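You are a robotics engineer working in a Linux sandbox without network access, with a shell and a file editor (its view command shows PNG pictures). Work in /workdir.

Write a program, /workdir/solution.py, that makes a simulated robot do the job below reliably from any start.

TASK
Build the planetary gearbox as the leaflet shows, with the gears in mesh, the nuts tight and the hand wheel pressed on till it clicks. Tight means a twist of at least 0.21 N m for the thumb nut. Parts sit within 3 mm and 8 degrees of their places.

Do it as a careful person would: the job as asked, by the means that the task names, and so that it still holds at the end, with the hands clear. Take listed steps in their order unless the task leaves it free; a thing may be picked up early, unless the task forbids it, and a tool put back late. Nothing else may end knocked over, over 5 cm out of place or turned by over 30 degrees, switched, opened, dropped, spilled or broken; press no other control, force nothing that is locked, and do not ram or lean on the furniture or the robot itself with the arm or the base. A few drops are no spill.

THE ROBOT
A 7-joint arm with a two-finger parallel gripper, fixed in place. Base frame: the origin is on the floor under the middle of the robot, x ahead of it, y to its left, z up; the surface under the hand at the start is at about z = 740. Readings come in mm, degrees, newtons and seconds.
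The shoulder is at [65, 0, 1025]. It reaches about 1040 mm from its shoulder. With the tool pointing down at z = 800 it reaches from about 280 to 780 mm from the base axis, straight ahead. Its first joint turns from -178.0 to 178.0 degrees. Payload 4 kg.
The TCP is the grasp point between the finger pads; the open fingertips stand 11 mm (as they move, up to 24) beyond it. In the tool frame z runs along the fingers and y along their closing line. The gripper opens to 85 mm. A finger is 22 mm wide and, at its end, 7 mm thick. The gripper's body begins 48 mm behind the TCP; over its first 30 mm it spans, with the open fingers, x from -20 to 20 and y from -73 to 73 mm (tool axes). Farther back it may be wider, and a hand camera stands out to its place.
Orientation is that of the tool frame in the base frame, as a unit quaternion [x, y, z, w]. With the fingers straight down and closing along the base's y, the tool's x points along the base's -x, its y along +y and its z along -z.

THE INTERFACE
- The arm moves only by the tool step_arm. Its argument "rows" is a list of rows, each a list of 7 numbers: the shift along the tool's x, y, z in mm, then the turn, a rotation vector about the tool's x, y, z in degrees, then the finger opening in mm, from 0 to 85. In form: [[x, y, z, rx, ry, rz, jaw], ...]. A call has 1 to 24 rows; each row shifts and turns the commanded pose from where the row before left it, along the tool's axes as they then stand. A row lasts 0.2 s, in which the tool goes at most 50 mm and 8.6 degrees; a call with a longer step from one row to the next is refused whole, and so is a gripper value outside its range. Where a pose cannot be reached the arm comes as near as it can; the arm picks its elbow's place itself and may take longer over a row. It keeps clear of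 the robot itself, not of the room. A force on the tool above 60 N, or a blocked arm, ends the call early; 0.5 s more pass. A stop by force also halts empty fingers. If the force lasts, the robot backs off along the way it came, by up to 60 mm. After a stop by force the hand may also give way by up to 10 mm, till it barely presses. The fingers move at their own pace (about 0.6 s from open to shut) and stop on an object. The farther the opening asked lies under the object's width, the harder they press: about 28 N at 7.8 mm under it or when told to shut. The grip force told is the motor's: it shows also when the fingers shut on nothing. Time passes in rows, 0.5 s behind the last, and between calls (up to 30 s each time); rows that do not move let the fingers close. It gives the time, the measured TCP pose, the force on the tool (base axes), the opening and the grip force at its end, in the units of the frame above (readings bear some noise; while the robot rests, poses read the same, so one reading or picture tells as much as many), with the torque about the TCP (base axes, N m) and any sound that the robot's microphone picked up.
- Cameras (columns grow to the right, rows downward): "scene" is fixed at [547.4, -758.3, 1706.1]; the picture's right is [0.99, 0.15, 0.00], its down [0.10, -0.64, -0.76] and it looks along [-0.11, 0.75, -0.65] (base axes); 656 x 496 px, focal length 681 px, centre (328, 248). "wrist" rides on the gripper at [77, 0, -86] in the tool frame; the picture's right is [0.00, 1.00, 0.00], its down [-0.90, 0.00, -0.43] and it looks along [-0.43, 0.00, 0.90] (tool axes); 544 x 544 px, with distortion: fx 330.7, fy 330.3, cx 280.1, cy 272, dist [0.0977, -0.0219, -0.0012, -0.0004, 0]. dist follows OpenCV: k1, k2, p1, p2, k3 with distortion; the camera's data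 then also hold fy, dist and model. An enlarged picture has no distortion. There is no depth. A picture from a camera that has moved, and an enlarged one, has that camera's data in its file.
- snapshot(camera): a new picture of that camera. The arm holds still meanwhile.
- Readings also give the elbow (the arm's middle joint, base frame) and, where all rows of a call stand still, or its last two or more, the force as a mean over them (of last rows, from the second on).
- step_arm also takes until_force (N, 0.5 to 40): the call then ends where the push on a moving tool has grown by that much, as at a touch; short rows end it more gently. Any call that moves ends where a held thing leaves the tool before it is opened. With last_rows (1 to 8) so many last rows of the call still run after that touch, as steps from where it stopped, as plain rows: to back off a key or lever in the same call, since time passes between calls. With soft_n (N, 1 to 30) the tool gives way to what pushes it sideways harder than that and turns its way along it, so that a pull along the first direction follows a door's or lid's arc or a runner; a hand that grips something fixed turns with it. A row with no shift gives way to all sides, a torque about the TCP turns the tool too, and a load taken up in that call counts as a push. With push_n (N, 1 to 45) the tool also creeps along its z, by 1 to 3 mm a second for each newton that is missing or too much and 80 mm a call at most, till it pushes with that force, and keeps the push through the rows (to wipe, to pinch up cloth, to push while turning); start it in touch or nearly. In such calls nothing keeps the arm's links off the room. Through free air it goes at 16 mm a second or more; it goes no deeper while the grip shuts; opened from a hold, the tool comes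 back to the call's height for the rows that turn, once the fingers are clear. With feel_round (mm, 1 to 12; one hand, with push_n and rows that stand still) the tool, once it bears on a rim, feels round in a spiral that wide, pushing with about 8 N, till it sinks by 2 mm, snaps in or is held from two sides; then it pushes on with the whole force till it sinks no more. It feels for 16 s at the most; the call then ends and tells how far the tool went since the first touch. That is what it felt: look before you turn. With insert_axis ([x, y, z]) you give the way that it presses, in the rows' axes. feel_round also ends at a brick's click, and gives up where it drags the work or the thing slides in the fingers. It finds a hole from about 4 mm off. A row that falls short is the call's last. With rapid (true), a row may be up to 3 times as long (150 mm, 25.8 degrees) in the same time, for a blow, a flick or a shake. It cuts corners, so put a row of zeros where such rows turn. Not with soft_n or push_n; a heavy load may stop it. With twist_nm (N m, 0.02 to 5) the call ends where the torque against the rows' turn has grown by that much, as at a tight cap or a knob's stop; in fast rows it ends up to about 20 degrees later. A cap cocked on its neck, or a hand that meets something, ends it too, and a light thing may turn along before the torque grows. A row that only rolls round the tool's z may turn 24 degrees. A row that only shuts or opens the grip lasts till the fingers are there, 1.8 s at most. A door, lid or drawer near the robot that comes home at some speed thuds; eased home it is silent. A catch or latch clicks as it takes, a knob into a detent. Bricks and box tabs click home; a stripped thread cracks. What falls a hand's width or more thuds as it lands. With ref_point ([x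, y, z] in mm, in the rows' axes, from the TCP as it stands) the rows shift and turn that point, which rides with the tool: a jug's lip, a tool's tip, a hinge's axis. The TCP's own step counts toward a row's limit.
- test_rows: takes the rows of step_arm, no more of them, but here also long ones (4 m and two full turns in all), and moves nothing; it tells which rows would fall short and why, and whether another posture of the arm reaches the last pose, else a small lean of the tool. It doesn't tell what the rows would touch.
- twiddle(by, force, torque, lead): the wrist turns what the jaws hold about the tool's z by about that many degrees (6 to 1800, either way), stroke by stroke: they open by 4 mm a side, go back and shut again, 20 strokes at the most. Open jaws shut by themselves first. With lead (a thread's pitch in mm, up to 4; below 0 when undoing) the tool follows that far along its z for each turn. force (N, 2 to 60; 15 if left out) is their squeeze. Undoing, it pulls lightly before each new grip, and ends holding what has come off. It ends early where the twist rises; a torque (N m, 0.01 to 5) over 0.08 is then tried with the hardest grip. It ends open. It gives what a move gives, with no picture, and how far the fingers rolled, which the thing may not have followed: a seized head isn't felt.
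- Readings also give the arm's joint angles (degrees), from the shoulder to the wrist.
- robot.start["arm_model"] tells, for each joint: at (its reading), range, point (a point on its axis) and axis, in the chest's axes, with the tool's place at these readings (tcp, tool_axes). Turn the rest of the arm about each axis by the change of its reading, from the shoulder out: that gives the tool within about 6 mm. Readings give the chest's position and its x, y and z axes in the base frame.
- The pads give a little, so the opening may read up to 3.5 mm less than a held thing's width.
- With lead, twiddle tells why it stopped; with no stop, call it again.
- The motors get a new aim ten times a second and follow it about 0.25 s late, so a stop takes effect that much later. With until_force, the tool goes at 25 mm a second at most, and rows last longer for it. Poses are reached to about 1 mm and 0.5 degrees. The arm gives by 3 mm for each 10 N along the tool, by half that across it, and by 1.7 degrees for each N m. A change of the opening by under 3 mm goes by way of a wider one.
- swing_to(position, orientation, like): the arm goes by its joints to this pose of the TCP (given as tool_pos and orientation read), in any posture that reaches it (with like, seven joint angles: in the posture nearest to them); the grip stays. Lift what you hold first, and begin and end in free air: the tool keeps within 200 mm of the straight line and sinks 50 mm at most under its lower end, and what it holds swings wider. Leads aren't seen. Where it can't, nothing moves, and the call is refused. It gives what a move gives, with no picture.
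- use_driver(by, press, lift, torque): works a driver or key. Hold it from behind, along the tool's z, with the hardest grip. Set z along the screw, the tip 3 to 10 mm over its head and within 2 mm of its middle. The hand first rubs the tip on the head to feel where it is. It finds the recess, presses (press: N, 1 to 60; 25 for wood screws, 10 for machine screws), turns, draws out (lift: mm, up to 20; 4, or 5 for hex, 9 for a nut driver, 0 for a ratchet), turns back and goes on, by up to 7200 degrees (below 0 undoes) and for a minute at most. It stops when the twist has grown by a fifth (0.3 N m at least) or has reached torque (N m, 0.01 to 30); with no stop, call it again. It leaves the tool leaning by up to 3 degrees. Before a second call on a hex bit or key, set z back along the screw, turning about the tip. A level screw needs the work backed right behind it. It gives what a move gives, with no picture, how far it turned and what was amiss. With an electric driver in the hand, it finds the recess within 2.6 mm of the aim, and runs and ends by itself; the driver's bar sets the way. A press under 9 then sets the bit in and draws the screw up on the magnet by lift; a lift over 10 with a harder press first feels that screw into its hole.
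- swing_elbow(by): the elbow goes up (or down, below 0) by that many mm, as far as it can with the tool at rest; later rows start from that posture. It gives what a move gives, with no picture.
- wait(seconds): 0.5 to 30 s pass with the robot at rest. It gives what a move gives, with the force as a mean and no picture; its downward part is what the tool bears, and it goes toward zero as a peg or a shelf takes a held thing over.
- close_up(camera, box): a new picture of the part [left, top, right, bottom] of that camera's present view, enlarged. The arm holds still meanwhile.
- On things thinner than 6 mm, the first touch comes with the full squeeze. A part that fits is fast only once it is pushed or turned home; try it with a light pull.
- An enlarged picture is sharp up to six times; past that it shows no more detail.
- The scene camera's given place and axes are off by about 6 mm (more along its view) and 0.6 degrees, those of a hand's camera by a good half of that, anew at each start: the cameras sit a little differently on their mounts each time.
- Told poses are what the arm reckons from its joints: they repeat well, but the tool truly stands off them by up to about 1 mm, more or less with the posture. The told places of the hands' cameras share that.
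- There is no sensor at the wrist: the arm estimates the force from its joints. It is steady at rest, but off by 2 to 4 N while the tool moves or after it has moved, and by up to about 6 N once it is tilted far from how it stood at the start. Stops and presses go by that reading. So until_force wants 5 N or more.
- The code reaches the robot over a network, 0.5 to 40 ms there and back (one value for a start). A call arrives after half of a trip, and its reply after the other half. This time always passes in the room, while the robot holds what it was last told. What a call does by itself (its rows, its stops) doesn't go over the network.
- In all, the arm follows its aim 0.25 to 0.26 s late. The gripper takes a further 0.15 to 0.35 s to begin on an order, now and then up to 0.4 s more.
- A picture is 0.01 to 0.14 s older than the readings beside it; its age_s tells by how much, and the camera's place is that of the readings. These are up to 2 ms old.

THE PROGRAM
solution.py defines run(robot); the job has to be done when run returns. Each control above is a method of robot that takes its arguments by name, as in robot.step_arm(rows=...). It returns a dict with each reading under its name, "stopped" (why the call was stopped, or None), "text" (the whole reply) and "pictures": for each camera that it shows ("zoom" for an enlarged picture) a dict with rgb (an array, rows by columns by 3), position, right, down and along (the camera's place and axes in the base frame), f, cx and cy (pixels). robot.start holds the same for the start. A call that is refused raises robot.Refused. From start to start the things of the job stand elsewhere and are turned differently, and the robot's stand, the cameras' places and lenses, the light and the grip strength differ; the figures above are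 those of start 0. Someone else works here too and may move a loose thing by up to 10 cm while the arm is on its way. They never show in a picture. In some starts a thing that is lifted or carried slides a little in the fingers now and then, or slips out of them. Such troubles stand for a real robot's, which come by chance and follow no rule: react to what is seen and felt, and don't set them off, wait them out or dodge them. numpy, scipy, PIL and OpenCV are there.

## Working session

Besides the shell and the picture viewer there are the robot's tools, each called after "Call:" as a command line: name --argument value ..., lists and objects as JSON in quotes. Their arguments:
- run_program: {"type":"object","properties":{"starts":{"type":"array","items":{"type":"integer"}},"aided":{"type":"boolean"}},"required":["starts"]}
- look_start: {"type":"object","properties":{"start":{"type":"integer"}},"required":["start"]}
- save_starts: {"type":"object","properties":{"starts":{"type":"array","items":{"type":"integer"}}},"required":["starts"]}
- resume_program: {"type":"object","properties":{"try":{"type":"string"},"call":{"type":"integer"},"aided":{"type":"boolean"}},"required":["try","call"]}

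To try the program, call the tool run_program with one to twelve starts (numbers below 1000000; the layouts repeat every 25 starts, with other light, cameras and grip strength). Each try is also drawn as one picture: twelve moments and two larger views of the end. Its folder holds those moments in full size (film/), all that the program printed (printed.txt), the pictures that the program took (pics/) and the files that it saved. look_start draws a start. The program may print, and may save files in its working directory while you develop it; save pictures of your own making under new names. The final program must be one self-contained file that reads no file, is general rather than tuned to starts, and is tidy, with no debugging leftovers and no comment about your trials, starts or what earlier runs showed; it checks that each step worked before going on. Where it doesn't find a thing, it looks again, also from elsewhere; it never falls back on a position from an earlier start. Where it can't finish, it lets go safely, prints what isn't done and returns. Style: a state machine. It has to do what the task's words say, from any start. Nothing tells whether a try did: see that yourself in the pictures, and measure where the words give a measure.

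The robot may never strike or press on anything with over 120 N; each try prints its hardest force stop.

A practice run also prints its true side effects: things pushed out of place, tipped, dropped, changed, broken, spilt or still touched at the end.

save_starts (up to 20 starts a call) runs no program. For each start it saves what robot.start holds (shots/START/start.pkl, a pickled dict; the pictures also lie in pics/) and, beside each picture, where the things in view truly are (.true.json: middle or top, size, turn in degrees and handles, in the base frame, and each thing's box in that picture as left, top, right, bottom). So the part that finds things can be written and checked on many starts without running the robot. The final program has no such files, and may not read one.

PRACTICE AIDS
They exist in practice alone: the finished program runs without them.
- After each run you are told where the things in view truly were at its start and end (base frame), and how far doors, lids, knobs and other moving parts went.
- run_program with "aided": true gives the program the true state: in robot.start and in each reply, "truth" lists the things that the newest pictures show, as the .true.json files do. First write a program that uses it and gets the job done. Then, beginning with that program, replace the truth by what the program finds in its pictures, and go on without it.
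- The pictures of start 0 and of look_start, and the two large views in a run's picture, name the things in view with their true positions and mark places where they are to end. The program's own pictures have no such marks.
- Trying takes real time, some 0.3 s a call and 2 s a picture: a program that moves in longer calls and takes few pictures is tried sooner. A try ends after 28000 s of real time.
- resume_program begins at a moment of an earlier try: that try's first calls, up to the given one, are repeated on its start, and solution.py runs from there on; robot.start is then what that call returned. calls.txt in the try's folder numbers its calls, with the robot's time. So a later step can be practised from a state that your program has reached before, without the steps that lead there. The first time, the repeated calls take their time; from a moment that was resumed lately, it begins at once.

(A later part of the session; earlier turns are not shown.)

```bash
cd /workdir && cat src/30_view.py src/40_fit.py src/50_find.py
```

```text
# ---------------------------------------------------------------- pictures


class View:
    """A picture with its camera; `mount` corrects the told camera pose in the camera's own frame."""

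    def __init__(self, picture, mount=None, tool=None):
        self.rgb = np.ascontiguousarray(picture["rgb"])
        axes = np.array([picture["right"], picture["down"], picture["along"]], float).T
        self.told = np.eye(4)
        self.told[:3, :3] = Rotation.from_matrix(axes).as_matrix()
        self.told[:3, 3] = picture["position"]
        self.T = self.told if mount is None else self.told @ mount
        self.tool = tool
        self.f = np.array([picture["f"], picture.get("fy") or picture["f"]], float)
        self.centre = np.array([picture["cx"], picture["cy"]], float) - 0.5
        self.dist = np.zeros(5) if picture.get("dist") is None else np.array(picture["dist"], float)
        self.size = np.array(self.rgb.shape[1::-1])
        self.blockers = []
        self._slopes = None
        self._fields = {}

    def project(self, points, camera=None):
        local = apply(inv(self.T if camera is None else camera), points)
        xy = local[..., :2] / np.maximum(local[..., 2:], 1.0)
        if self.dist.any():
            k1, k2, p1, p2, k3 = self.dist
            x, y = xy[..., 0], xy[..., 1]
            rr = np.minimum(x * x + y * y, 2.0)
            gain = 1 + rr * (k1 + rr * (k2 + rr * k3))
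            xy = np.stack([x * gain + 2 * p1 * x * y + p2 * (rr + 2 * x * x),
                           y * gain + p1 * (rr + 2 * y * y) + 2 * p2 * x * y], -1)
        return xy * self.f + self.centre

    def ground(self, pixels, z):
        """Where the rays through these pixels meet the level plane at z."""
        xy = (np.asarray(pixels, float).reshape(-1, 2) - self.centre) / self.f
        if self.dist.any():
            xy = cv2.undistortPoints(xy[:, None], np.eye(3), self.dist)[:, 0]
        ray = np.c_[xy, np.ones(len(xy))] @ self.T[:3, :3].T
        return self.T[:3, 3] + ray * (z - self.T[2, 3]) / np.minimum(ray[:, 2:], -1e-3)

    def contains(self, pixels, margin=3):
        return ((pixels > margin) & (pixels < self.size - 1 - margin)).all(-1)

    def pixels_per_mm(self, point):
        return float(self.f[0] / max(apply(inv(self.T), point)[2], 20.0))

    def slopes(self):
        """Colour gradients (x then y, three channels each), scaled so that 1 is a faint edge."""
        if self._slopes is None:
            image = cv2.GaussianBlur(np.sqrt(self.rgb.astype(np.float32) + 8), (0, 0), 1.1)
            both = np.dstack([cv2.Sobel(image, cv2.CV_32F, *order, scale=0.125) for order in ((1, 0), (0, 1))])
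            grain = np.median(np.linalg.norm(both, axis=2))
            self._slopes = both / max(0.06, 3.5 * grain)
        return self._slopes

    def field(self, blur):
        """Thin edges as doubled-angle vectors, spread over `blur` pixels."""
        blur = max(1.0, round(blur * 2) / 2)
        if blur not in self._fields:
            gx, gy = self.slopes()[..., :3], self.slopes()[..., 3:]
            xx, yy, xy = (gx * gx).sum(2), (gy * gy).sum(2), (gx * gy).sum(2)
            power = xx + yy
            angle = 0.5 * np.arctan2(2 * xy, xx - yy)
            grid = np.dstack(np.meshgrid(np.arange(self.size[0]), np.arange(self.size[1])))
            step = np.dstack([np.cos(angle), np.sin(angle)])
            ridge = (power >= sample(power, grid + step)) & (power >= sample(power, grid - step))
            vectors = np.dstack([xx - yy, 2 * xy]) * (ridge / (power + 2.0))[..., None]
            self._fields[blur] = cv2.GaussianBlur(vectors.astype(np.float32), (0, 0), blur) * 2.5 * blur
        return self._fields[blur]

    def unblocked(self, points, others=()):
        keep = self.contains(self.project(points))
        for shape, T in itertools.chain(self.blockers, others):
            keep[keep] = ~shape.hides(apply(inv(T), points[keep]), apply(inv(T), self.T[:3, 3]))
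        return keep

    def edges(self, shape, T, others=()):
        """The shape's edges that this picture should show, in the shape's frame."""
        points, tangents = shape.edges(apply(inv(T), self.T[:3, 3]))
        keep = self.unblocked(apply(T, points), others)
        return points[keep], tangents[keep]

    def trace(self, T, points, tangents):
        pixels = self.project(apply(T, points))
        along = unit(self.project(apply(T, points + 0.05 * tangents)) - pixels)
        return pixels, np.stack([-along[:, 1], along[:, 0]], 1)

    def gaps(self, pixels, normals, reach):
        """Distance along each normal to the likeliest picture edge, and that edge's strength (0 to 1)."""
        steps = np.arange(-math.ceil(reach * 2) - 1, math.ceil(reach * 2) + 2) * 0.5
        probes = pixels[:, None] + steps[:, None] * normals[:, None]
        gx, gy = sample(self.slopes()[..., :3], probes), sample(self.slopes()[..., 3:], probes)
        nx, ny = normals[:, None, :1], normals[:, None, 1:]
        across = np.linalg.norm(gx * nx + gy * ny, axis=2)
        along = np.linalg.norm(gy * nx - gx * ny, axis=2)
        left, mid, right = across[:, :-2], across[:, 1:-1], across[:, 2:]
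        peak = (mid >= left) & (mid > right) & (mid > 1.5 * along[:, 1:-1])
        strength = peak * mid ** 2 / (mid ** 2 + 1.5)
        best = np.argmax(strength * np.exp(-(steps[1:-1] / reach) ** 2), axis=1)
        row = np.arange(len(pixels))
        left, mid, right = left[row, best], mid[row, best], right[row, best]
        fine = np.clip(0.25 * (right - left) / np.maximum(2 * mid - left - right, 1e-6), -0.5, 0.5)
        return steps[best + 1] + fine, strength[row, best]


def sample(image, pixels):
    """Bilinear samples of an image at a two-dimensional array of pixel positions."""
    return cv2.remap(np.ascontiguousarray(image), np.asarray(pixels, np.float32), None, cv2.INTER_LINEAR)


# ---------------------------------------------------------------- fitting shapes to pictures


def search(view, shape, candidates, reach, blur, others=()):
    """Best of the candidate poses, each shifted level by up to `reach` mm, and its score."""
    best = (-1.0, candidates[0])
    field = view.field(blur * view.pixels_per_mm(candidates[0][:3, 3]))
    ticks = np.arange(-math.ceil(reach / blur), math.ceil(reach / blur) + 1) * blur
    shifts = np.array([s for s in itertools.product(ticks, ticks) if math.hypot(*s) <= reach + blur / 2])
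    for T in candidates:
        points, tangents = view.edges(shape, T, others)
        if len(points) < 12:
            continue
        some = np.linspace(0, len(points) - 1, min(len(points), 300)).astype(int)
        points, tangents = points[some], tangents[some]
        pixels, normals = view.trace(T, points, tangents)
        flow = np.stack([view.project(apply(T, points) + axis) - pixels for axis in np.eye(3)[:2]])
        doubled = np.c_[normals[:, 0] ** 2 - normals[:, 1] ** 2, 2 * normals[:, 0] * normals[:, 1]]
        found = sample(field, pixels + np.tensordot(shifts, flow, 1))
        scores = np.minimum((found * doubled).sum(2), 1.0).mean(1)
        if scores.max() > best[0]:
            best = (float(scores.max()), pose(*shifts[scores.argmax()]) @ T)
    return best[::-1]


def adjust(views, shape, posed, sigma, reaches=(1.2, 0.7, 0.4, 0.3), others=()):
    """Least squares on edges. posed(x, view) is the shape's pose; sigma is how far each x may be from 0.

    Returns x and the share of the shape's edges that the pictures bear out."""
    sigma = np.asarray(sigma, float)
    x, quality = np.zeros(len(sigma)), 0.0
    for reach in reaches:
        sights = [(view, *view.edges(shape, posed(x, view), others)) for view in views]
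        sights = [sight for sight in sights if len(sight[1]) > 5]
        for _ in range(2 if sights else 0):
            rows, gaps, weights, borne = [], [], [], []
            for view, points, tangents in sights:
                T = posed(x, view)
                scale = view.pixels_per_mm(apply(T, points.mean(0)))
                window = max(reach * scale, 1.5)
                pixels, normals = view.trace(T, points, tangents)
                gap, strength = view.gaps(pixels, normals, window)
                moved = [view.project(apply(posed(x + 0.01 * e, view), points)) for e in np.eye(len(x))]
                rows.append(np.stack([((m - pixels) * normals).sum(1) for m in moved], 1) / (0.01 * scale))
                gaps.append(gap / scale)
                weights.append(strength / (1 + (gap / (0.4 * window)) ** 2))
                borne.append((strength > 0.25) & (np.abs(gap) < max(0.22 * scale, 1.0)))
            J, gap, weight = np.concatenate(rows) * sigma, np.concatenate(gaps), np.concatenate(weights) / 0.3 ** 2
            pull = J.T @ (weight * gap) - x / np.maximum(sigma, 1e-9)
            x = x + sigma * np.linalg.solve(J.T @ (J * weight[:, None]) + np.eye(len(x)), pull)
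            quality = float(np.concatenate(borne).mean())
    return x, quality


LEVEL = (5, 5, 0, 0, 0, 10)


def refine(views, shape, T, sigma=LEVEL, **options):
    """Pose near T that fits the pictures best, and its quality."""
    x, quality = adjust(views, shape, lambda x, view: T @ twist(x), sigma, **options)
    return T @ twist(x), quality


# ---------------------------------------------------------------- finding things


def tints(view):
    """Per pixel: log red over green, log green over blue, log green."""
    logs = np.log(cv2.GaussianBlur(view.rgb.astype(np.float32), (0, 0), 0.8) + 6)
    return np.dstack([logs[..., 0] - logs[..., 1], logs[..., 1] - logs[..., 2], logs[..., 1]])


def table_tint(views):
    """The wooden table's tint, against which colours are told apart under any light."""
    pixels = np.concatenate([tints(view)[::4, ::4].reshape(-1, 3) for view in views])
    pixels = pixels[pixels[:, 2] > np.percentile(pixels[:, 2], 90) - 0.8]
    return np.median(pixels[np.abs(pixels[:, 1] - np.percentile(pixels[:, 1], 85)) < 0.08], axis=0)


def paints(view, tint):
    """A mask for each colour."""
    red, yellow, light = np.moveaxis(tints(view) - tint, 2, 0)
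    wood = (np.abs(red) < 0.09) & (yellow > -0.13) & (yellow < 0.2) & (light > -1.2)
    if wood.mean() > 0.1:
        light = light - np.median(light[wood])
    dull = (np.abs(red + 0.12) < 0.17) & (yellow < -0.13) & (yellow > -0.55)
    return {"wood": wood, "grey": dull & (light > -0.85), "black": dull & (light <= -0.6),
            "red": (red > 0.45) & (yellow < 0.22), "orange": (red > 0.36) & (yellow > 0) & (yellow < 2.2 * red),
            "gold": (yellow > 0.25) & (red > -0.08) & (red < 0.36), "green": (red < -0.3) & (yellow > -0.2),
            "blue": (red < -0.2) & (yellow <= -0.55)}


class Thing:
    """A part at a pose."""

    def __init__(self, part, T, quality=1.0):
        self.part, self.T, self.quality = part, T, quality

    def middle(self):
        return apply(self.T, [0, 0, self.part.shape.height / 2])

    def points(self):
        return apply(self.T, self.part.shape.skin)


def blobs(view, mask, area):
    """Table positions of the mask's patches whose area in square mm is within the range."""
    _, _, stats, centres = cv2.connectedComponentsWithStats(mask.astype(np.uint8))
    for (left, top, width, height, count), centre in zip(stats[1:], centres[1:]):
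        if count > 12 and view.contains(np.array([[left, top], [left + width - 1, top + height - 1]]), 0).all():
            spot = view.ground(centre, TABLE + 12)[0]
            sight = unit(spot - view.T[:3, 3])
            size = count * (sight @ view.T[:3, 2]) / view.pixels_per_mm(spot) ** 2
            if area[0] < size < area[1] and sight[2] < -0.6:
                yield spot


def recognise(view, part, spot):
    """The part fitted to what the picture shows near a spot on the table."""
    shape, blur = part.shape, max(0.7, 1.2 / view.pixels_per_mm(spot))
    turn = math.degrees(2.5 * blur / shape.radius)
    candidates = [pose(*spot[:2], TABLE, yaw) for yaw in np.arange(0, shape.period or 1, turn)]
    T, _ = search(view, shape, candidates, 6 + shape.radius / 7, blur)
    return Thing(part, *refine([view], shape, T, reaches=(2 * blur, blur, 0.4)))


def silhouette(view, shape, T):
    mask = np.zeros(view.size[::-1], np.uint8)
    for outline, z0, z1 in shape.prisms:
        low, high = (np.clip(view.project(apply(T, np.c_[outline, np.full(len(outline), z)])), -4000, 4000)
                     for z in (z0, z1))
        walls = np.stack([low, np.roll(low, 1, 0), np.roll(high, 1, 0), high], 1)
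        for polygon in (low, high, *walls):
            cv2.fillPoly(mask, [np.round(polygon * 8).astype(np.int32)], 1, shift=3)
    return mask > 0


def grown(mask, pixels):
    """The mask grown by so many pixels, or shrunk if that is below 0."""
    if pixels < 0:
        return ~grown(~mask, -pixels)
    return cv2.distanceTransform((~mask).astype(np.uint8), cv2.DIST_L2, 5) <= pixels


def spot_things(view, tint, fixtures):
    """The loose parts that a picture shows; fixtures are (shape, pose) of what is known not to be loose."""
    masks, things = paints(view, tint), []
    taken = np.zeros(view.size[::-1], bool)
    for shape, T in fixtures:
        taken |= silhouette(view, shape, T)
    taken = grown(taken, 3)
    for part in PARTS:
        for spot in blobs(view, masks[part.paint] & ~taken, part.area):
            if not view.unblocked(np.c_[circle(part.shape.radius, spot[:2]), np.full(72, spot[2])]).all():
                continue
            thing = recognise(view, part, spot)
            body = silhouette(view, part.shape, thing.T)
            border = grown(body, 8) & ~grown(body, 3) & ~taken
            if body.any() and border.any() and masks["wood"][border].mean() > 0.4:
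                things.append(thing)
                taken |= grown(body, 3) & ~masks["wood"] & (thing.quality > 0.25)
    return things


class Plan:
    """The survey pictures laid together as a plan of the table."""

    CELL = 4.0

    def __init__(self, views, tint, middle):
        ticks = np.arange(-800, 800, self.CELL)
        self.origin = middle[:2] + ticks[0]
        cells = np.dstack(np.meshgrid(middle[0] + ticks, middle[1] + ticks, TABLE + 5)).reshape(-1, 3)
        steepest, colours = np.full(len(cells), 0.6), np.zeros((len(cells), 2), bool)
        for view in views:
            steep = unit(view.T[:3, 3] - cells)[:, 2]
            better = steep > steepest
            better[better] = view.unblocked(cells[better])
            column, row = np.round(view.project(cells[better])).astype(int).T
            masks = paints(view, tint)
            colours[better] = np.c_[masks["wood"][row, column], masks["grey"][row, column]]
            steepest[better] = steep[better]
        self.wood, self.grey, self.seen = (m.reshape(len(ticks), -1) for m in (*colours.T, steepest > 0.6))
        tops = self.patches(grown(grown(self.wood, -3), 3))
        self.table = cv2.convexHull(np.concatenate(tops[:1] or [np.zeros((3, 2), np.float32)]))

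    def patches(self, mask):
        """Outlines of the mask's patches in base coordinates, the largest first."""
        contours, _ = cv2.findContours(mask.astype(np.uint8), cv2.RETR_EXTERNAL, cv2.CHAIN_APPROX_SIMPLE)
        outlines = [(contour[:, 0] * self.CELL + self.origin).astype(np.float32) for contour in contours]
        return sorted(outlines, key=cv2.contourArea, reverse=True)

    def inside(self, position):
        """How far a position lies inside the table's edge."""
        return cv2.pointPolygonTest(self.table, (float(position[0]), float(position[1])), True)

    def bulky(self, mask):
        """Outlines of the mask's patches on the table that are too broad to be loose parts."""
        table = np.zeros(mask.shape, np.uint8)
        cv2.fillConvexPoly(table, np.round((self.table[:, 0] - self.origin) / self.CELL).astype(np.int32), 1)
        return self.patches(grown(grown(grown(mask & (table > 0), 2), -12), 10))

    def plate(self):
        """Rough pose of the base plate, up to quarter turns, or None."""
        for outline in self.bulky(self.grey):
            middle, sides, yaw = cv2.minAreaRect(outline)
            if 180 < min(sides) and max(sides) < 235:
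                return pose(*middle, TABLE, yaw)
        return None

    def leaflet(self, plate):
        """Ends of the leaflet's foot, left then right as seen from the plate, or None."""
        for outline in self.bulky(self.seen & ~self.wood):
            if cv2.pointPolygonTest(outline, tuple(map(float, plate[:2, 3])), False) >= 0:
                continue
            corners = cv2.approxPolyDP(cv2.convexHull(outline), 10, True)[:, 0].astype(float)
            sides = [(a, b) for a, b in zip(corners, np.roll(corners, -1, 0))
                     if np.linalg.det([b - a, plate[:2, 3] - a]) < 0]
            left, right = max(sides, key=lambda side: np.linalg.norm(side[1] - side[0]), default=corners[[0, 0]])
            if np.linalg.norm(right - left) > 200:
                way = unit(right - left)
                run = (outline[np.abs((outline - left) @ [-way[1], way[0]]) < 50] - left) @ way
                return left + run.min() * way, left + run.max() * way
        return None


def leaflet_board(left, right):
    """Shape and pose of the leaflet, which rises backward from its foot, and points all over it."""
    width, length, slope = float(np.linalg.norm(right - left)) + 16, 305.0, 60.0
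    shape = Shape(max(width, length))
    shape.slab([(-6, -width / 2), (length, -width / 2), (length, width / 2), (-6, width / 2)], 0, 3)
    way = right - left
    foot = pose(*(left + right) / 2, TABLE, math.degrees(math.atan2(way[0], -way[1])))
    board = foot @ twist([0, 0, 0, 0, -slope, 0])
    face = np.dstack(np.meshgrid(np.linspace(0, length, 21), np.linspace(-width / 2, width / 2, 30), 0.0))
    face = face.reshape(-1, 3)
    return shape.finish(), board, np.r_[apply(board, face), apply(foot, face * [0.65, 1, 0] + [0, 0, 4])]
```

```bash
cd /workdir && cat src/60_arm.py src/70_bench.py
```

```text
# ---------------------------------------------------------------- the arm


class Arm:
    """Moves the tool through poses in the base frame.

    Rows act on the commanded pose, which no reading gives and round which the tool strays a little;
    a Kalman filter keeps track of it."""

    NOISE = np.diag([0.45] * 3 + [0.2] * 3) ** 2

    def __init__(self, robot):
        self.robot = robot
        model, chest = robot.start["arm_model"], np.array(robot.start["chest position"])
        joints = np.array(model["point"])
        self.shoulder = chest + [joints[0, 0], joints[0, 1], joints[1, 2]]
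        self.span = np.linalg.norm(joints[3] - joints[1]) + np.linalg.norm(joints[5] - joints[3])
        self.hand = np.linalg.norm(np.array(model["tcp"]) - joints[5])
        self.read(robot.start)
        self.jaw = min(85.0, self.width)
        self.forget_aim()

    def read(self, reply):
        self.reply = reply
        self.T = np.eye(4)
        self.T[:3, :3] = Rotation.from_quat(reply["orientation"]).as_matrix()
        self.T[:3, 3] = reply["tool_pos"]
        self.width = reply["width"]
        self.force = np.array(reply["wrist_force"])
        self.at_rest = False
        return reply

    def forget_aim(self):
        self.aim, self.doubt = self.T.copy(), self.NOISE * 9

    def track_aim(self, aim, free):
        x, y, z = np.radians(aim[:3, 3] - self.aim[:3, 3])
        carry = np.eye(6)
        carry[:3, 3:] = [[0, z, -y], [-z, 0, x], [y, -x, 0]]
        self.aim, self.doubt = aim, carry @ self.doubt @ carry.T + self.NOISE * 0.02
        if free:
            turn = Rotation.from_matrix(self.T[:3, :3] @ aim[:3, :3].T).as_rotvec(degrees=True)
            miss = np.r_[self.T[:3, 3] - aim[:3, 3], turn]
            weighed = np.linalg.solve(self.doubt + self.NOISE, miss)
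            if miss @ weighed > 40:
                self.forget_aim()
                return
            fix = twist(self.doubt @ weighed)
            self.aim = placed(fix @ aim, aim[:3, 3] + fix[:3, 3])
            self.doubt = self.doubt - self.doubt @ np.linalg.solve(self.doubt + self.NOISE, self.doubt)

    def control(self, name, **arguments):
        """Any control after which the commanded pose is not known."""
        reply = self.read(getattr(self.robot, name)(**arguments))
        self.forget_aim()
        return reply

    def move(self, *poses, jaw=None, step=30.0, free=True, **options):
        """Goes through the poses in straight lines. Returns why it was stopped, or None."""
        self.jaw = self.jaw if jaw is None else float(jaw)
        way = [self.aim]
        for goal in poses:
            start, change = way[-1], untwist(inv(way[-1]) @ goal)
            count = math.ceil(max(np.linalg.norm(change[:3]) / step, np.linalg.norm(change[3:]) / 8.0, 1e-6))
            way += [blend(start, goal, (k + 1) / count) for k in range(count)]
        for first in range(0, len(way) - 1, 24):
            leg = way[first:first + 25]
            rows = [[*map(float, untwist(inv(a) @ b)), self.jaw] for a, b in zip(leg, leg[1:])]
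            stopped = self.read(self.robot.step_arm(rows=rows, **options))["stopped"]
            if stopped and "on the row's line" in stopped and len(poses) == 1:
                line = unit(leg[-1][:3, 3] - leg[0][:3, 3])
                self.track_aim(pose(*line * (line @ (self.T[:3, 3] - self.aim[:3, 3]))) @ self.aim, False)
                return stopped
            if stopped or "push_n" in options or "soft_n" in options:
                self.forget_aim()
                return stopped
            self.track_aim(self.aim @ inv(leg[0]) @ leg[-1], free)
        return None

    def set_jaw(self, opening, free=False):
        return self.move(self.aim, self.aim, jaw=opening, free=free)

    def rest(self):
        """Lets the last creep of a move die away."""
        if not self.at_rest:
            self.read(self.robot.wait(seconds=0.7))
            self.at_rest = True

    def bearing(self, position):
        """Distance and direction of a position, seen from the arm's foot."""
        x, y = np.asarray(position)[:2] - self.shoulder[:2]
        return math.hypot(x, y), math.degrees(math.atan2(y, x))

    def stance(self, radius, azimuth, z, roll=0.0, lean=0.0, cant=0.0):
        """Tool pose from polar coordinates. With no roll the camera is on the far side; lean tips outward."""
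        return (pose(*self.shoulder[:2], 0, azimuth) @ twist([radius, 0, z, cant, -lean, 0])
                @ pose(yaw=roll) @ DOWN)

    def coordinates(self, T):
        """The inverse of stance."""
        radius, azimuth = self.bearing(T[:3, 3])
        local = pose(yaw=-azimuth) @ T @ DOWN
        tip = unit(np.cross([0, 0, 1], local[:3, 2])) * tilt_of(local)
        return np.array([radius, azimuth, T[2, 3], yaw_of(twist([0, 0, 0, *-tip]) @ local), -tip[1], tip[0]])

    def stretch(self, T):
        """Distance from shoulder to wrist, as a share of the straight arm's."""
        return float(np.linalg.norm(T[:3, 3] - self.hand * T[:3, 2] - self.shoulder) / self.span)


class Eye:
    """The wrist camera."""

    def __init__(self, robot, arm):
        self.robot, self.arm = robot, arm
        self.lens = View(robot.start["pictures"]["wrist"])
        self.told, self.count = inv(arm.T) @ self.lens.told, 1
        self.mount = np.eye(4)

    def view(self, picture):
        view = View(picture, self.mount)
        self.count += 1
        if self.count < 16:
            self.told = blend(self.told, inv(self.arm.T) @ view.told, 1 / self.count)
        view.tool = view.told @ inv(self.told)
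        view.blockers = [(Hand(self.arm.width), view.tool)]
        return view

    def look(self):
        self.arm.rest()
        return self.view(self.robot.snapshot(camera="wrist")["pictures"]["wrist"])

    def close_up(self, points, margin=12):
        """An enlarged picture of as many of the points as the camera sees."""
        self.arm.rest()
        size = self.lens.size
        pixels = np.clip(self.lens.project(points, self.arm.T @ self.told @ self.mount), 0, size)
        low, high = pixels.min(0), pixels.max(0)
        half = int(np.clip((high - low).max() / 2 + margin, size.min() / 10, size.min() / 2 - 1))
        middle = np.clip((low + high) / 2, half, size - half).astype(int)
        box = [*(middle - half).tolist(), *(middle + half).tolist()]
        return self.view(self.robot.close_up(camera="wrist", box=box)["pictures"]["zoom"])


# ---------------------------------------------------------------- the work place


class Step:
    """One part to fit: its seat in the plate's frame, and the top of what it slips over."""

    def __init__(self, part, radius, angle, z, entry):
        self.part, self.angle, self.entry = part, angle, entry
        self.seat = pose(yaw=angle) @ pose(radius, 0, z)
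        self.fitted = None
        self.setbacks = 0


def leaflet_steps():
    return [Step(CARRIER, 0, 0, CARRIER_SEAT, 34),
            *(Step(BUSH, PIN_CIRCLE, angle, GEAR_SEAT, 50) for angle in PINS),
            Step(RING, 0, 60, GEAR_SEAT, STUD_TOP),
            *(Step(PLANET, PIN_CIRCLE, angle, GEAR_SEAT, 51) for angle in PINS),
            Step(SUN, 0, 15, GEAR_SEAT, 37),
            *(Step(SPACER, STUD_CIRCLE, angle, 37, STUD_TOP) for angle in STUDS),
            Step(BRIDGE, 0, 60, 57, STUD_TOP),
            *(Step(NUT, STUD_CIRCLE, angle, 66, STUD_TOP) for angle in STUDS),
            Step(WHEEL, 0, 0, 77, 88)]


class Bench:
    """What is known of the table and the things on it."""

    def __init__(self, plan, tint, plate):
        self.plan, self.tint, self.plate = plan, tint, plate
        self.loose, self.fitted = [], []
        self.boards, self.board_points = [], np.zeros((0, 3))
        foot = plan.leaflet(plate)
        if foot is not None:
            *board, self.board_points = leaflet_board(*foot)
            self.boards = [tuple(board)]

    def built(self, but=None):
        """(shape, pose) of the parts already on the plate."""
        return [(thing.part.shape, thing.T) for thing in self.fitted if thing is not but]

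    def obstacles(self, but=None):
        things = [thing.points() for thing in self.loose + self.fitted if thing is not but]
        return np.concatenate([self.board_points, apply(self.plate, PLATE.skin), *things])

    def update(self, view):
        """Brings the list of loose things in line with a picture; returns those that it shows."""
        fixtures = [(PLATE, self.plate), *self.built(), *self.boards]
        seen = [thing for thing in spot_things(view, self.tint, fixtures) if self.plan.inside(thing.middle()) > 0]
        masks = paints(view, self.tint)

        def gone(old):
            if any(old.part is new.part and apart(old.T, new.T) < 15 + old.part.shape.radius for new in seen):
                return True
            points = old.points()
            if not view.unblocked(points, self.boards).all() or unit(view.T[:3, 3] - old.middle())[2] < 0.6:
                return False
            column, row = np.round(view.project(points)).astype(int).T
            return masks[old.part.paint][row, column].mean() < 0.08

        self.loose = [old for old in self.loose if not gone(old)] + seen
        return seen


class Pilot:
    """Chooses poses and ways for the hand that it can reach and that keep it clear of things."""

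    CRUISE = TABLE + 103.0
    STRETCH = 0.984
    ROLL = 135.0

    def __init__(self, arm, eye, bench):
        self.arm, self.eye, self.bench = arm, eye, bench

    def above(self, T, load=None):
        """The pose raised until hand and load pass over everything but the leaflet."""
        lowest = Hand(0).lowest(T) if load is None else min(Hand(0).lowest(T), apply(T, load.points())[:, 2].min())
        return raised(T, max(0.0, self.CRUISE - lowest))

    def reachable(self, T):
        return 0.37 < self.arm.stretch(T) < self.STRETCH and abs(self.arm.coordinates(T)[3]) <= self.ROLL + 1

    def way(self, goal, load=None):
        """Poses that lead up, across and down to the goal, bent round the leaflet where need be."""
        arm, hand, board = self.arm, Hand(85), self.bench.board_points
        start, end = arm.coordinates(self.above(arm.aim, load)), arm.coordinates(self.above(goal, load))
        change = end - start
        count = math.ceil(max(np.abs(change) / [40, 4, 40, 7, 7, 7]) + 0.01)
        best = (-1.0, [])
        for inward, upward in ((0, 0), (60, 0), (120, 0), (200, 0), (120, 120), (120, 240)):
            way = []
            for share in np.linspace(0, 1, count + 1):
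                bend = min(1.0, 4 * share, 4 * (1 - share))
                way.append(arm.stance(*(start + share * change + bend * np.array([-inward, 0, upward, 0, 0, 0]))))
            room = min([self.room(hand, T, board, load) for T in way[1:-1]], default=40.0)
            if room > best[0]:
                best = (room, way)
            if room > 15:
                break
        return best[1] + [goal]

    @staticmethod
    def room(hand, T, points, load):
        room = hand.clearance(T, points)
        if load is not None and len(points):
            distance = np.linalg.norm(points - apply(T, load.middle()), axis=1).min()
            room = min(room, max(0.0, distance - load.part.shape.radius))
        return room

    def travel(self, goal, load=None, jaw=None):
        return self.arm.move(*self.way(goal, load), jaw=jaw, step=45.0 if load is None else 28.0)

    def lookout(self, spot, distance=225.0, avoid=None):
        """A pose from which the camera has the spot in free view, if possible another than `avoid`."""
        radius, azimuth = self.arm.bearing(spot)
        sighted = apply(self.eye.told, distance * unit(np.array([0, -0.25, 1])))
        options = []
        for roll, lean in itertools.product((0, -45, 45, -90, 90, -130, 130), range(-10, 60, 5)):
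            T = self.arm.stance(radius, azimuth, 0, roll, lean)
            T = self.above(placed(T, spot - T[:3, :3] @ sighted))
            cost = abs(lean) + abs(roll) / 10 + 3 * max(0, 30 - Hand(85).clearance(T, self.bench.board_points))
            cost += 1000 * (not self.reachable(T)) * self.arm.stretch(T)
            options.append((cost + 30 * (avoid is not None and apart(T, avoid) < 35), T))
        return min(options, key=lambda option: option[0])[1]

    @staticmethod
    def grip_pose(pinch, width, lean):
        """Tool pose for a pinch, tipped about its closing line, with no corner of a pad below the pinch."""
        depth, angle = 9.0, math.radians(abs(lean))
        pivot = twist([0, 0, depth * math.cos(angle) + 11 * math.sin(angle), 0, -lean, 0])
        return pinch @ pivot @ pose(z=fingertip(width) - depth) @ DOWN

    def grip(self, thing):
        """Tool pose in the part's frame and opening to take a loose thing with, or None."""
        part, points, options = thing.part, self.bench.obstacles(but=thing), []
        points = points[np.linalg.norm(points[:, :2] - thing.T[:2, 3], axis=1) < 260]
        for lean in range(0, 57, 4):
            for pinch, sign, spare in itertools.product(part.pinches, (1, -1) if lean else (1,), (16, 8)):
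                grip = self.grip_pose(pinch, part.width, sign * lean)
                T, hand = thing.T @ grip, Hand(part.width + spare)
                if self.reachable(T) and self.reachable(raised(T, 104)) and hand.lowest(T) > TABLE + 0.5:
                    room = min(hand.clearance(raised(T, dz), points) for dz in (0, 25))
                    if room > 2 and hand.clearance(T, thing.points()) > 1:
                        roll, _, cant = self.arm.coordinates(T)[3:]
                        cost = 2 * lean + 25 * (lean > 0) + abs(roll) / 15 + abs(cant) / 4 - spare / 4
                        options.append((cost + 2 * max(0, 12 - room), grip, part.width + spare))
            if options and min(option[0] for option in options) < 2 * lean + 25:
                break
        return min(options, key=lambda option: option[0])[1:] if options else None

    def fitting_turn(self, step, load):
        """Which of the part's like turns to fit it in, in degrees from its seat, or None."""
        hand, points, options = Hand(load.part.width + 9), self.bench.obstacles(), []
        for turn in range(0, 360, load.part.shape.period or 10):
            T = self.bench.plate @ step.seat @ pose(yaw=turn) @ inv(load.T)
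            room = hand.clearance(T, points)
            if room > 0.5 and self.reachable(T) and self.reachable(self.above(T, load)):
                aside = apart(T @ pose(70), self.bench.plate)
                options.append((10 * max(0, 6 - room) + aside / 10 + (self.arm.coordinates(T)[3] / 40) ** 2, turn))
        return min(options)[1] if options else None

    def free_place(self, load):
        """An upright pose on a free bit of table within easy reach to set the load down at, or None."""
        bench, arm, size = self.bench, self.arm, load.part.shape.radius
        points, hand, options = bench.obstacles(), Hand(load.part.width + 16), []
        now = arm.aim @ load.T
        for radius, azimuth in itertools.product(range(400, 681, 20), arm.bearing(now[:3, 3])[1] + np.arange(-70, 71, 2.5)):
            spot = pose(*(arm.shoulder[:2] + polar(radius, azimuth)), TABLE)
            room = min(np.linalg.norm(points[::3, :2] - spot[:2, 3], axis=1).min(), bench.plan.inside(spot[:2, 3]) - 10,
                       np.abs(apply(inv(bench.plate), spot[:3, 3])[:2]).max() - 100,
                       *(apart(spot, thing.T) - thing.part.shape.radius for thing in bench.loose)) - size
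            if room > 15:
                options.append((apart(spot, now) + 10 * max(0, 50 - room), spot))
        for _, spot in sorted(options, key=lambda option: option[0])[:40]:
            turns = []
            for turn in range(0, 360, 10):
                T = spot @ pose(yaw=turn) @ inv(load.T)
                if (self.reachable(T) and self.reachable(self.above(T, load)) and hand.clearance(T, points) > 8
                        and hand.lowest(T) > TABLE - 1):
                    turns.append((np.abs(arm.coordinates(T) - arm.coordinates(arm.aim))[3:].sum(), turn))
            if turns:
                return spot @ pose(yaw=min(turns)[1])
        return None
```

```bash
cd /workdir && cat src/80_job.py
```

```text
# ---------------------------------------------------------------- the job


class Job:
    """The state machine. Each state is a method that returns the next one."""

    def __init__(self, robot):
        self.robot = robot
        self.arm = Arm(robot)
        self.eye = Eye(robot, self.arm)
        scene = View(robot.start["pictures"]["scene"])
        self.middle = scene.ground(scene.centre, TABLE)[0]
        self.steps = leaflet_steps()
        self.bench = self.pilot = self.step = self.thing = self.load = self.target = None
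        self.surveys = self.misses = 0

    def run(self):
        state = self.survey
        while state is not None:
            state = state()

    def setback(self, why, then):
        """Counts a failed attempt at the present step and goes on, or gives up after too many."""
        print(f"{self.step.part.name}: {why}")
        self.step.setbacks += 1
        return then if self.step.setbacks < 8 else self.finish

    def home(self):
        """Puts the arm high over the table with the elbow up and the wrist unwound."""
        arm = self.arm
        radius, azimuth, z, *turn = arm.coordinates(arm.aim)
        arm.move(raised(arm.aim, max(0, TABLE + 130 - z)), arm.stance(min(radius, 520), azimuth, max(z, TABLE + 160), *turn),
                 arm.stance(min(radius, 520), azimuth, TABLE + 390, *turn), step=45)
        azimuth = arm.bearing(self.middle)[1]
        T = arm.stance(440, azimuth, TABLE + 390)
        arm.control("swing_to", position=T[:3, 3].tolist(), like=[azimuth, 15, 0, 75, 0, 90, 0],
                    orientation=Rotation.from_matrix(T[:3, :3]).as_quat().tolist())

    def survey(self):
        """Looks over the whole table, from other places each time."""
        arm, views = self.arm, []
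        self.home()
        azimuth = arm.bearing(self.middle)[1] + (0, 11, -11)[self.surveys % 3]
        near = (480, 400, 560)[self.surveys % 3]
        self.surveys += 1
        for radius, lean, offsets in ((near, 8, (-45, -15, 15, 45)), (720, 25, (48, 24, 0, -24, -48))):
            for offset in offsets:
                arm.move(arm.stance(radius, azimuth + offset, TABLE + 340, lean=lean), jaw=85, step=45)
                views.append(self.eye.look())
        arm.move(arm.stance(520, azimuth - 40, TABLE + 300), step=45)
        if self.bench is None:
            tint = table_tint(views)
            plan = Plan(views, tint, self.middle)
            if plan.plate() is None:
                print("base plate not found")
                return self.survey if self.surveys < 3 else self.finish
            self.bench = Bench(plan, tint, plan.plate())
            self.pilot = Pilot(arm, self.eye, self.bench)
            if not self.calibrate():
                print("base plate not recognised")
                self.bench = None
                return self.survey if self.surveys < 3 else self.finish
        self.bench.loose = []
        for view in views:
            view.T = view.told @ self.eye.mount
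            self.bench.update(view)
        return self.choose

    def calibrate(self):
        """Measures the plate and how the camera sits on the hand, from pictures all round the plate."""
        bench, views = self.bench, []
        radius, azimuth = self.arm.bearing(bench.plate[:3, 3])
        for roll, back, height in ((-110, 15, 150), (-55, 70, 175), (0, 15, 135), (55, 70, 175), (110, 15, 150)):
            self.pilot.travel(self.arm.stance(radius, azimuth, TABLE + height, roll) @ pose(-back))
            views.append(self.eye.close_up(apply(bench.plate, PLATE.skin)))
        best = (0.0, None, None)
        for quarter in range(0, 360, 90):
            turns = [bench.plate @ pose(yaw=quarter + yaw) for yaw in np.arange(-4, 4.1, 1)]
            rough, _ = search(views[2], PLATE, turns, 15, 1.0)
            x, quality = adjust(views, PLATE, lambda x, view: view.T @ inv(view.told @ twist(x)) @ rough @ pose(*x[6:]),
                                (4, 4, 4, 0.5, 0.5, 0.5, 5, 5, 0, 2), reaches=(4, 3, 2, 1.2, 0.7, 0.4, 0.4))
            best = max(best, (quality, twist(x), rough @ pose(*x[6:])), key=lambda fit: fit[0])
        if best[0] > 0.5:
            _, self.eye.mount, bench.plate = best
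        return best[0] > 0.5

    def choose(self):
        """Takes up the next step and the handiest part for it."""
        self.step = next((step for step in self.steps if step.fitted is None), None)
        if self.step is None:
            return self.finish
        things = [thing for thing in self.bench.loose if thing.part is self.step.part]
        if not things:
            return self.setback("none in sight", self.survey)
        self.thing = min(things, key=lambda thing: self.arm.bearing(thing.middle())[0] - 400 * min(thing.quality, 0.5))
        _, _, swivel, _, forearm, wrist, _ = self.arm.reply["joint angles"]
        if abs(swivel) > 85 or abs(forearm) > 100 or wrist < 0:
            self.home()
        return self.locate

    def measure(self, thing, reach):
        """Fits a loose thing in a close-up; says whether it is there."""
        shape = thing.part.shape
        view = self.eye.close_up(thing.points())
        turns = np.arange(-6, 6.1, 1.5) if shape.period else [0]
        T, _ = search(view, shape, [thing.T @ pose(yaw=yaw) for yaw in turns], reach, 0.4)
        T, quality = refine([view], shape, T, reaches=(0.8, 0.5, 0.3))
        if quality > 0.5:
            thing.T, thing.quality = T, quality
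        return quality > 0.5

    def locate(self):
        """Looks at the chosen part from nearby; it may have been moved since it was seen."""
        old = self.thing
        self.pilot.travel(self.pilot.lookout(old.middle(), 200 + old.part.shape.radius * 0.8), jaw=85)
        seen = [thing for thing in self.bench.update(self.eye.look()) if thing.part is old.part]
        self.thing = min(seen, key=lambda thing: apart(thing.T, old.T), default=old)
        if apart(self.thing.T, old.T) > 40:
            self.thing = old
        if self.thing not in self.bench.loose:
            return self.setback("no longer where it was", self.choose)
        if not self.measure(self.thing, 4):
            self.bench.loose.remove(self.thing)
            return self.setback("not recognised from nearby", self.choose)
        return self.grasp

    def grasp(self):
        arm, thing, part = self.arm, self.thing, self.thing.part
        plan = self.pilot.grip(thing)
        if plan is None:
            self.bench.loose.remove(thing)
            return self.setback("no way to take it", self.choose)
        grip, opening = plan
        gap = thing.points()[:, 2].max() + 14 - Hand(opening).lowest(thing.T @ grip)
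        self.pilot.travel(raised(thing.T @ grip, gap), jaw=opening)
        if not self.measure(thing, 3):
            return self.setback("not under the hand", self.locate)
        goal = thing.T @ grip
        arm.move(raised(goal, gap - 8))
        if arm.move(goal, step=5, until_force=8) and arm.T[2, 3] > goal[2, 3] + 2:
            return self.setback("fingers met something", self.locate)
        arm.set_jaw(max(0, part.width - 10))
        if not -4.5 < arm.width - part.width < 2:
            arm.set_jaw(opening)
            return self.setback("not between the fingers", self.locate)
        self.bench.loose.remove(thing)
        self.load = Thing(part, inv(grip))
        self.misses = 0
        arm.move(raised(arm.aim, 12), step=6)
        return self.set_down if tilt_of(goal @ DOWN) > 2 else self.carry

    def holding(self):
        return self.arm.width > self.load.part.width - 6

    def look_at_load(self):
        """Measures how the load sits in the fingers; says whether it could."""
        shape = self.load.part.shape
        view = self.eye.close_up(apply(self.arm.T, self.load.points()), margin=18)
        T, _ = search(view, shape, [view.tool @ self.load.T], 3, 0.3)
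        T, quality = refine([view], shape, T, (2, 2, 0.6, 0.7, 0.7, 3 if shape.period else 0), reaches=(1.0, 0.7, 0.5, 0.3, 0.25))
        if quality > 0.45:
            self.load.T = inv(view.tool) @ T
        return quality > 0.45

    def let_go(self):
        self.arm.set_jaw(self.load.part.width + 9)
        self.load = None
        self.arm.move(raised(self.arm.aim, 30), step=10)

    def set_down(self):
        """Stands the load on the table, to take it again from straight above."""
        arm, load = self.arm, self.load
        place = self.pilot.free_place(load)
        if place is None:
            print("no free place on the table")
            return self.finish
        self.pilot.travel(raised(place, 12) @ inv(load.T), load)
        if not self.holding():
            return self.lost
        self.look_at_load()
        arm.move(raised(place, 5) @ inv(load.T))
        arm.move(raised(arm.aim, -10), step=1.5, until_force=6, free=False)
        self.let_go()
        self.thing = Thing(load.part, place)
        self.bench.loose.append(self.thing)
        return self.locate

    def lost(self):
        self.load = None
        return self.setback("slipped from the fingers", self.survey)

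    def carry(self):
        """Brings the load over its seat."""
        turn = self.pilot.fitting_turn(self.step, self.load)
        if turn is None:
            return self.setback("no room for the hand at its seat", self.set_down)
        self.target = self.bench.plate @ self.step.seat @ pose(yaw=turn)
        self.pilot.travel(self.pilot.above(self.target @ inv(self.load.T), self.load), self.load)
        return self.aim if self.holding() else self.lost

    def refit(self, view, thing, others, sigma, turns=(0,), reach=2.0):
        """Measures a part on the plate anew; says whether it could."""
        shape, others = thing.part.shape, [(PLATE, self.bench.plate), *self.bench.built(but=thing), *others]
        T, _ = search(view, shape, [thing.T @ pose(yaw=yaw) for yaw in turns], reach, 0.4, others)
        T, quality = refine([view], shape, T, sigma, reaches=(0.8, 0.5, 0.3), others=others)
        if quality > 0.4:
            thing.T = T
        return quality > 0.4

    def find_seat(self):
        """The present step's seat as the camera sees it from here."""
        bench, step = self.bench, self.step
        view = self.eye.close_up(apply(bench.plate, PLATE.skin))
        held = [(self.load.part.shape, view.tool @ self.load.T)]
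        plate, quality = refine([view], PLATE, bench.plate, (1, 1, 0.7, 0, 0, 0.2), others=bench.built() + held)
        if quality > 0.4:
            for thing in bench.fitted:
                thing.T = plate @ inv(bench.plate) @ thing.T
            bench.plate = plate
        if step.part not in (BUSH, PLANET, SUN, WHEEL):
            return bench.plate @ step.seat
        carrier = bench.fitted[0]
        view = self.eye.close_up(carrier.points(), margin=30)
        if step.part is WHEEL:
            return bench.plate @ step.seat
        self.refit(view, carrier, held, (0.4, 0.4, 0, 0, 0, 3), np.arange(-12, 12.1, 1), 0.4)
        turn = wrap(yaw_of(inv(bench.plate) @ carrier.T), 120)
        if step.part is SUN:
            return bench.plate @ step.seat @ pose(yaw=4 * turn)
        frame = pose(*carrier.T[:2, 3], bench.plate[2, 3], yaw_of(bench.plate) + turn)
        return frame @ step.seat @ pose(yaw=-3 * turn)

    def aim(self):
        """Sees load and seat from the same place, so that the arm's own errors drop out."""
        if not self.look_at_load():
            return self.setback("not recognised in the fingers", self.set_down)
        seat, period = self.find_seat(), self.step.part.shape.period
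        turn = yaw_of(inv(seat) @ self.target)
        self.target = seat @ pose(yaw=round(turn / period) * period if period else turn)
        return self.insert

    def height(self):
        """How far the load stands above its seat."""
        return float((self.arm.T @ self.load.T)[2, 3] - self.target[2, 3])

    def insert(self):
        arm, step = self.arm, self.step
        goal, depth = self.target @ inv(self.load.T), step.entry - step.seat[2, 3]
        arm.move(raised(goal, max(self.height(), depth + 12)), raised(goal, depth + 10), step=15)
        arm.move(raised(goal, -2.5), step=2.5, until_force=9, free=False)
        if not self.holding():
            return self.lost
        if step.part is NUT:
            return self.screw
        if step.part is WHEEL:
            return self.press
        if self.height() > 1.5:
            height = self.height()
            arm.move(raised(arm.aim, depth + 10 - height), step=5, free=False)
            return self.setback(f"stuck {height:.1f} mm above its seat", self.carry)
        self.let_go()
        return self.check

    def screw(self):
        return self.finish

    def press(self):
        return self.finish

    def check(self):
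        """Looks whether the part sits on its seat."""
        thing = Thing(self.step.part, self.target)
        self.arm.move(self.pilot.above(self.arm.aim))
        self.arm.move(self.arm.aim @ pose(-20), jaw=85)
        view = self.eye.close_up(thing.points())
        if not self.refit(view, thing, [], (1, 1, 2, 0, 0, 3 if thing.part.shape.period else 0)):
            print("not seen on its seat")
        self.step.fitted = thing
        self.bench.fitted.append(thing)
        return self.choose

    def finish(self):
        left = [step.part.name for step in self.steps if step.fitted is None]
        print("not done: " + ", ".join(left) if left else "the gearbox is built")


def run(robot):
    Job(robot).run()
```

```bash
cd /workdir && ls runs/ && ls runs/009_start0 | head -20 && awk -F'[][]' '$2>=72 && $2<=96' runs/009_start0/dev.log | cut -c1-420
```

```text
002_start0
003_start0
004_start0
005_start0
006_start26
006_start53
006_start85
008_start0
009_start0
calls.txt
dev.log
film
film.png
fits.pkl
pics
printed.txt
s0045_choose.z
s0049_grasp.z
s0056_carry.z
s0060_insert.z
s0068_choose.z
s0072_grasp.z
s0079_carry.z
s0086_insert.z
s0090_carry.z
s0095_insert.z
s0103_choose.z
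s0107_grasp.z
s0114_carry.z
[72]    fit measure planet bush q=0.98 [530.6 -20.7 740. ] yaw 5.91 tilt 0.00 d [-0.01  0.07  0.    0.    0.    0.18]
[72] STATE grasp (1, 'planet bush') real 56
[73]   mv5  t=114.6 [531.4, -20.6, 809.2] F [-2.4, 2.1, -0.3] M [-0.37, -0.41, -0.19] w 30.3 0.0 q [-2, 39, 2, 100, -1, 42, -5] 
[74]   wait ['mean force: [-2.9, 2.3, -0.39]']
[75]    fit measure planet bush q=0.97 [530.35 -20.66 740.  ] yaw 6.63 tilt 0.00 d [0.16 0.02 0.   0.   0.   0.71]
[76]   mv1  t=116.8 [530.9, -20.6, 799.8] F [-0.2, 3.1, -1.1] M [-0.39, -0.22, -0.15] w 30.3 0.0 q [-2, 40, 2, 100, -1, 40, -5] 
[77]   mv5 {'until_force': 8} t=118.3 [531.1, -20.7, 777.7] F [-1.7, 1.9, 0.7] M [-0.26, -0.44, -0.14] w 30.3 0.0 q [-2, 42, 1, 101, -1, 37, -5] 
[78]   mv2  t=119.7 [531.0, -20.7, 777.6] F [-1.5, 2.6, 0.3] M [-0.33, -0.37, -0.12] w 13.6 22.5 q [-2, 42, 1, 101, -1, 37, -5] mean force: [-1.52, 2.37, 0.49]
[79]   mv2  t=120.6 [530.9, -20.9, 780.0] F [-1.8, 2.2, -1.0] M [-0.23, -0.33, -0.21] w 13.6 23.2 q [-2, 42, 1, 101, -1, 38, -5] 
[79] STATE carry (1, 'planet bush') real 59
[80]   mv24  t=126.1 [528.0, -0.7, 781.9] F [-1.8, 3.5, -2.0] M [-0.19, -0.33, -0.48] w 13.6 23.5 q [-59, 65, -46, 134, 15, -29, 11] 
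[81]   mv24  t=131.4 [515.5, 65.9, 784.0] F [-2.0, 0.8, -1.1] M [-0.21, -0.39, -0.24] w 13.6 23.0 q [-17, 44, -32, 107, 30, 33, 26] 
[82]   mv7  t=133.3 [509.1, 87.5, 784.7] F [-3.5, 1.3, -1.3] M [-0.14, -0.6, -0.07] w 13.6 23.2 q [-10, 45, -32, 103, 34, 42, 30] 
[82] STATE aim (1, 'planet bush') real 66
[83]   wait ['mean force: [-3.34, 1.79, -0.64]']
[84]    fit look_at_load planet bush q=0.51 [509.25  89.89 751.34] yaw 84.98 tilt 0.24 d [ 0.11  0.04  0.14  0.03 -0.23 -0.  ]
[85]    fit find_seat plate q=0.00 [346.14 417.17 739.86] yaw 45.03 tilt 0.00 d [0. 0. 0. 0. 0. 0.]
[86]    fit refit planet carrier q=0.00 [345.86 417.1  752.21] yaw 152.79 tilt 0.00 d [0. 0. 0. 0. 0. 0.]
[86] STATE insert (1, 'planet bush') real 69
[86]    load [ 2.56 -0.32 33.34  0.09  0.22 -0.  ] target [-0.25 -0.01  0.    0.    0.   40.  ]
[87]   mv24  t=140.7 [381.9, 411.8, 831.9] F [-1.2, 1.1, -2.0] M [-0.18, -0.4, -0.01] w 13.6 23.0 q [34, 46, -30, 87, 26, 54, -3] 
[88]   mv3  t=141.8 [371.1, 439.3, 833.7] F [-2.0, 1.8, -2.0] M [-0.28, -0.52, -0.32] w 13.6 22.2 q [38, 48, -31, 83, 27, 57, -5] 
[89]   mv17 {'until_force': 9} t=143.7 [371.1, 439.7, 826.4] F [-1.3, 2.3, 0.6] M [-0.44, -0.27, -0.06] w 13.6 22.6 q [38, 48, -30, 83, 27, 56, -5] stopped in row 7: TOUCH
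[90]   mv2  t=144.7 [371.3, 438.7, 832.5] F [-0.8, 1.5, -0.7] M [-0.27, -0.33, -0.2] w 13.6 22.7 q [38, 48, -31, 83, 27, 57, -5] 
[90] PRINT planet bush: stuck 32.2 mm above its seat
[90] STATE carry (1, 'planet bush') real 73
[91]   mv4  t=146.1 [371.5, 440.0, 875.7] F [-1.3, 1.2, -1.0] M [-0.15, -0.31, -0.07] w 13.6 22.9 q [37, 44, -32, 80, 25, 63, -3] 
[91] STATE aim (1, 'planet bush') real 74
[92]   wait ['mean force: [-0.87, 1.01, -0.5]']
[93]    fit look_at_load planet bush q=0.85 [371.45 441.32 840.18] yaw 84.96 tilt 0.80 d [-2.36  0.51 -2.35  0.26  0.69  0.  ]
[94]    fit find_seat plate q=0.88 [346.29 417.13 740.29] yaw 45.00 tilt 0.00 d [ 0.07 -0.13  0.43  0.    0.   -0.04]
[95]    fit refit planet carrier q=0.84 [345.98 416.88 752.64] yaw 164.78 tilt 0.00 d [-0.02  0.18  0.    0.    0.    0.03]
[95] STATE insert (1, 'planet bush') real 77
[95]    load [ 1.38 -0.34 35.69  0.16 -0.52  0.  ] target [-0.4  -0.09  0.    0.    0.   40.04]
[96]   mv4  t=149.5 [371.3, 440.2, 835.9] F [-2.8, 2.3, 0.5] M [-0.27, -0.6, -0.17] w 13.6 22.7 q [38, 47, -31, 83, 26, 57, -5] 
```

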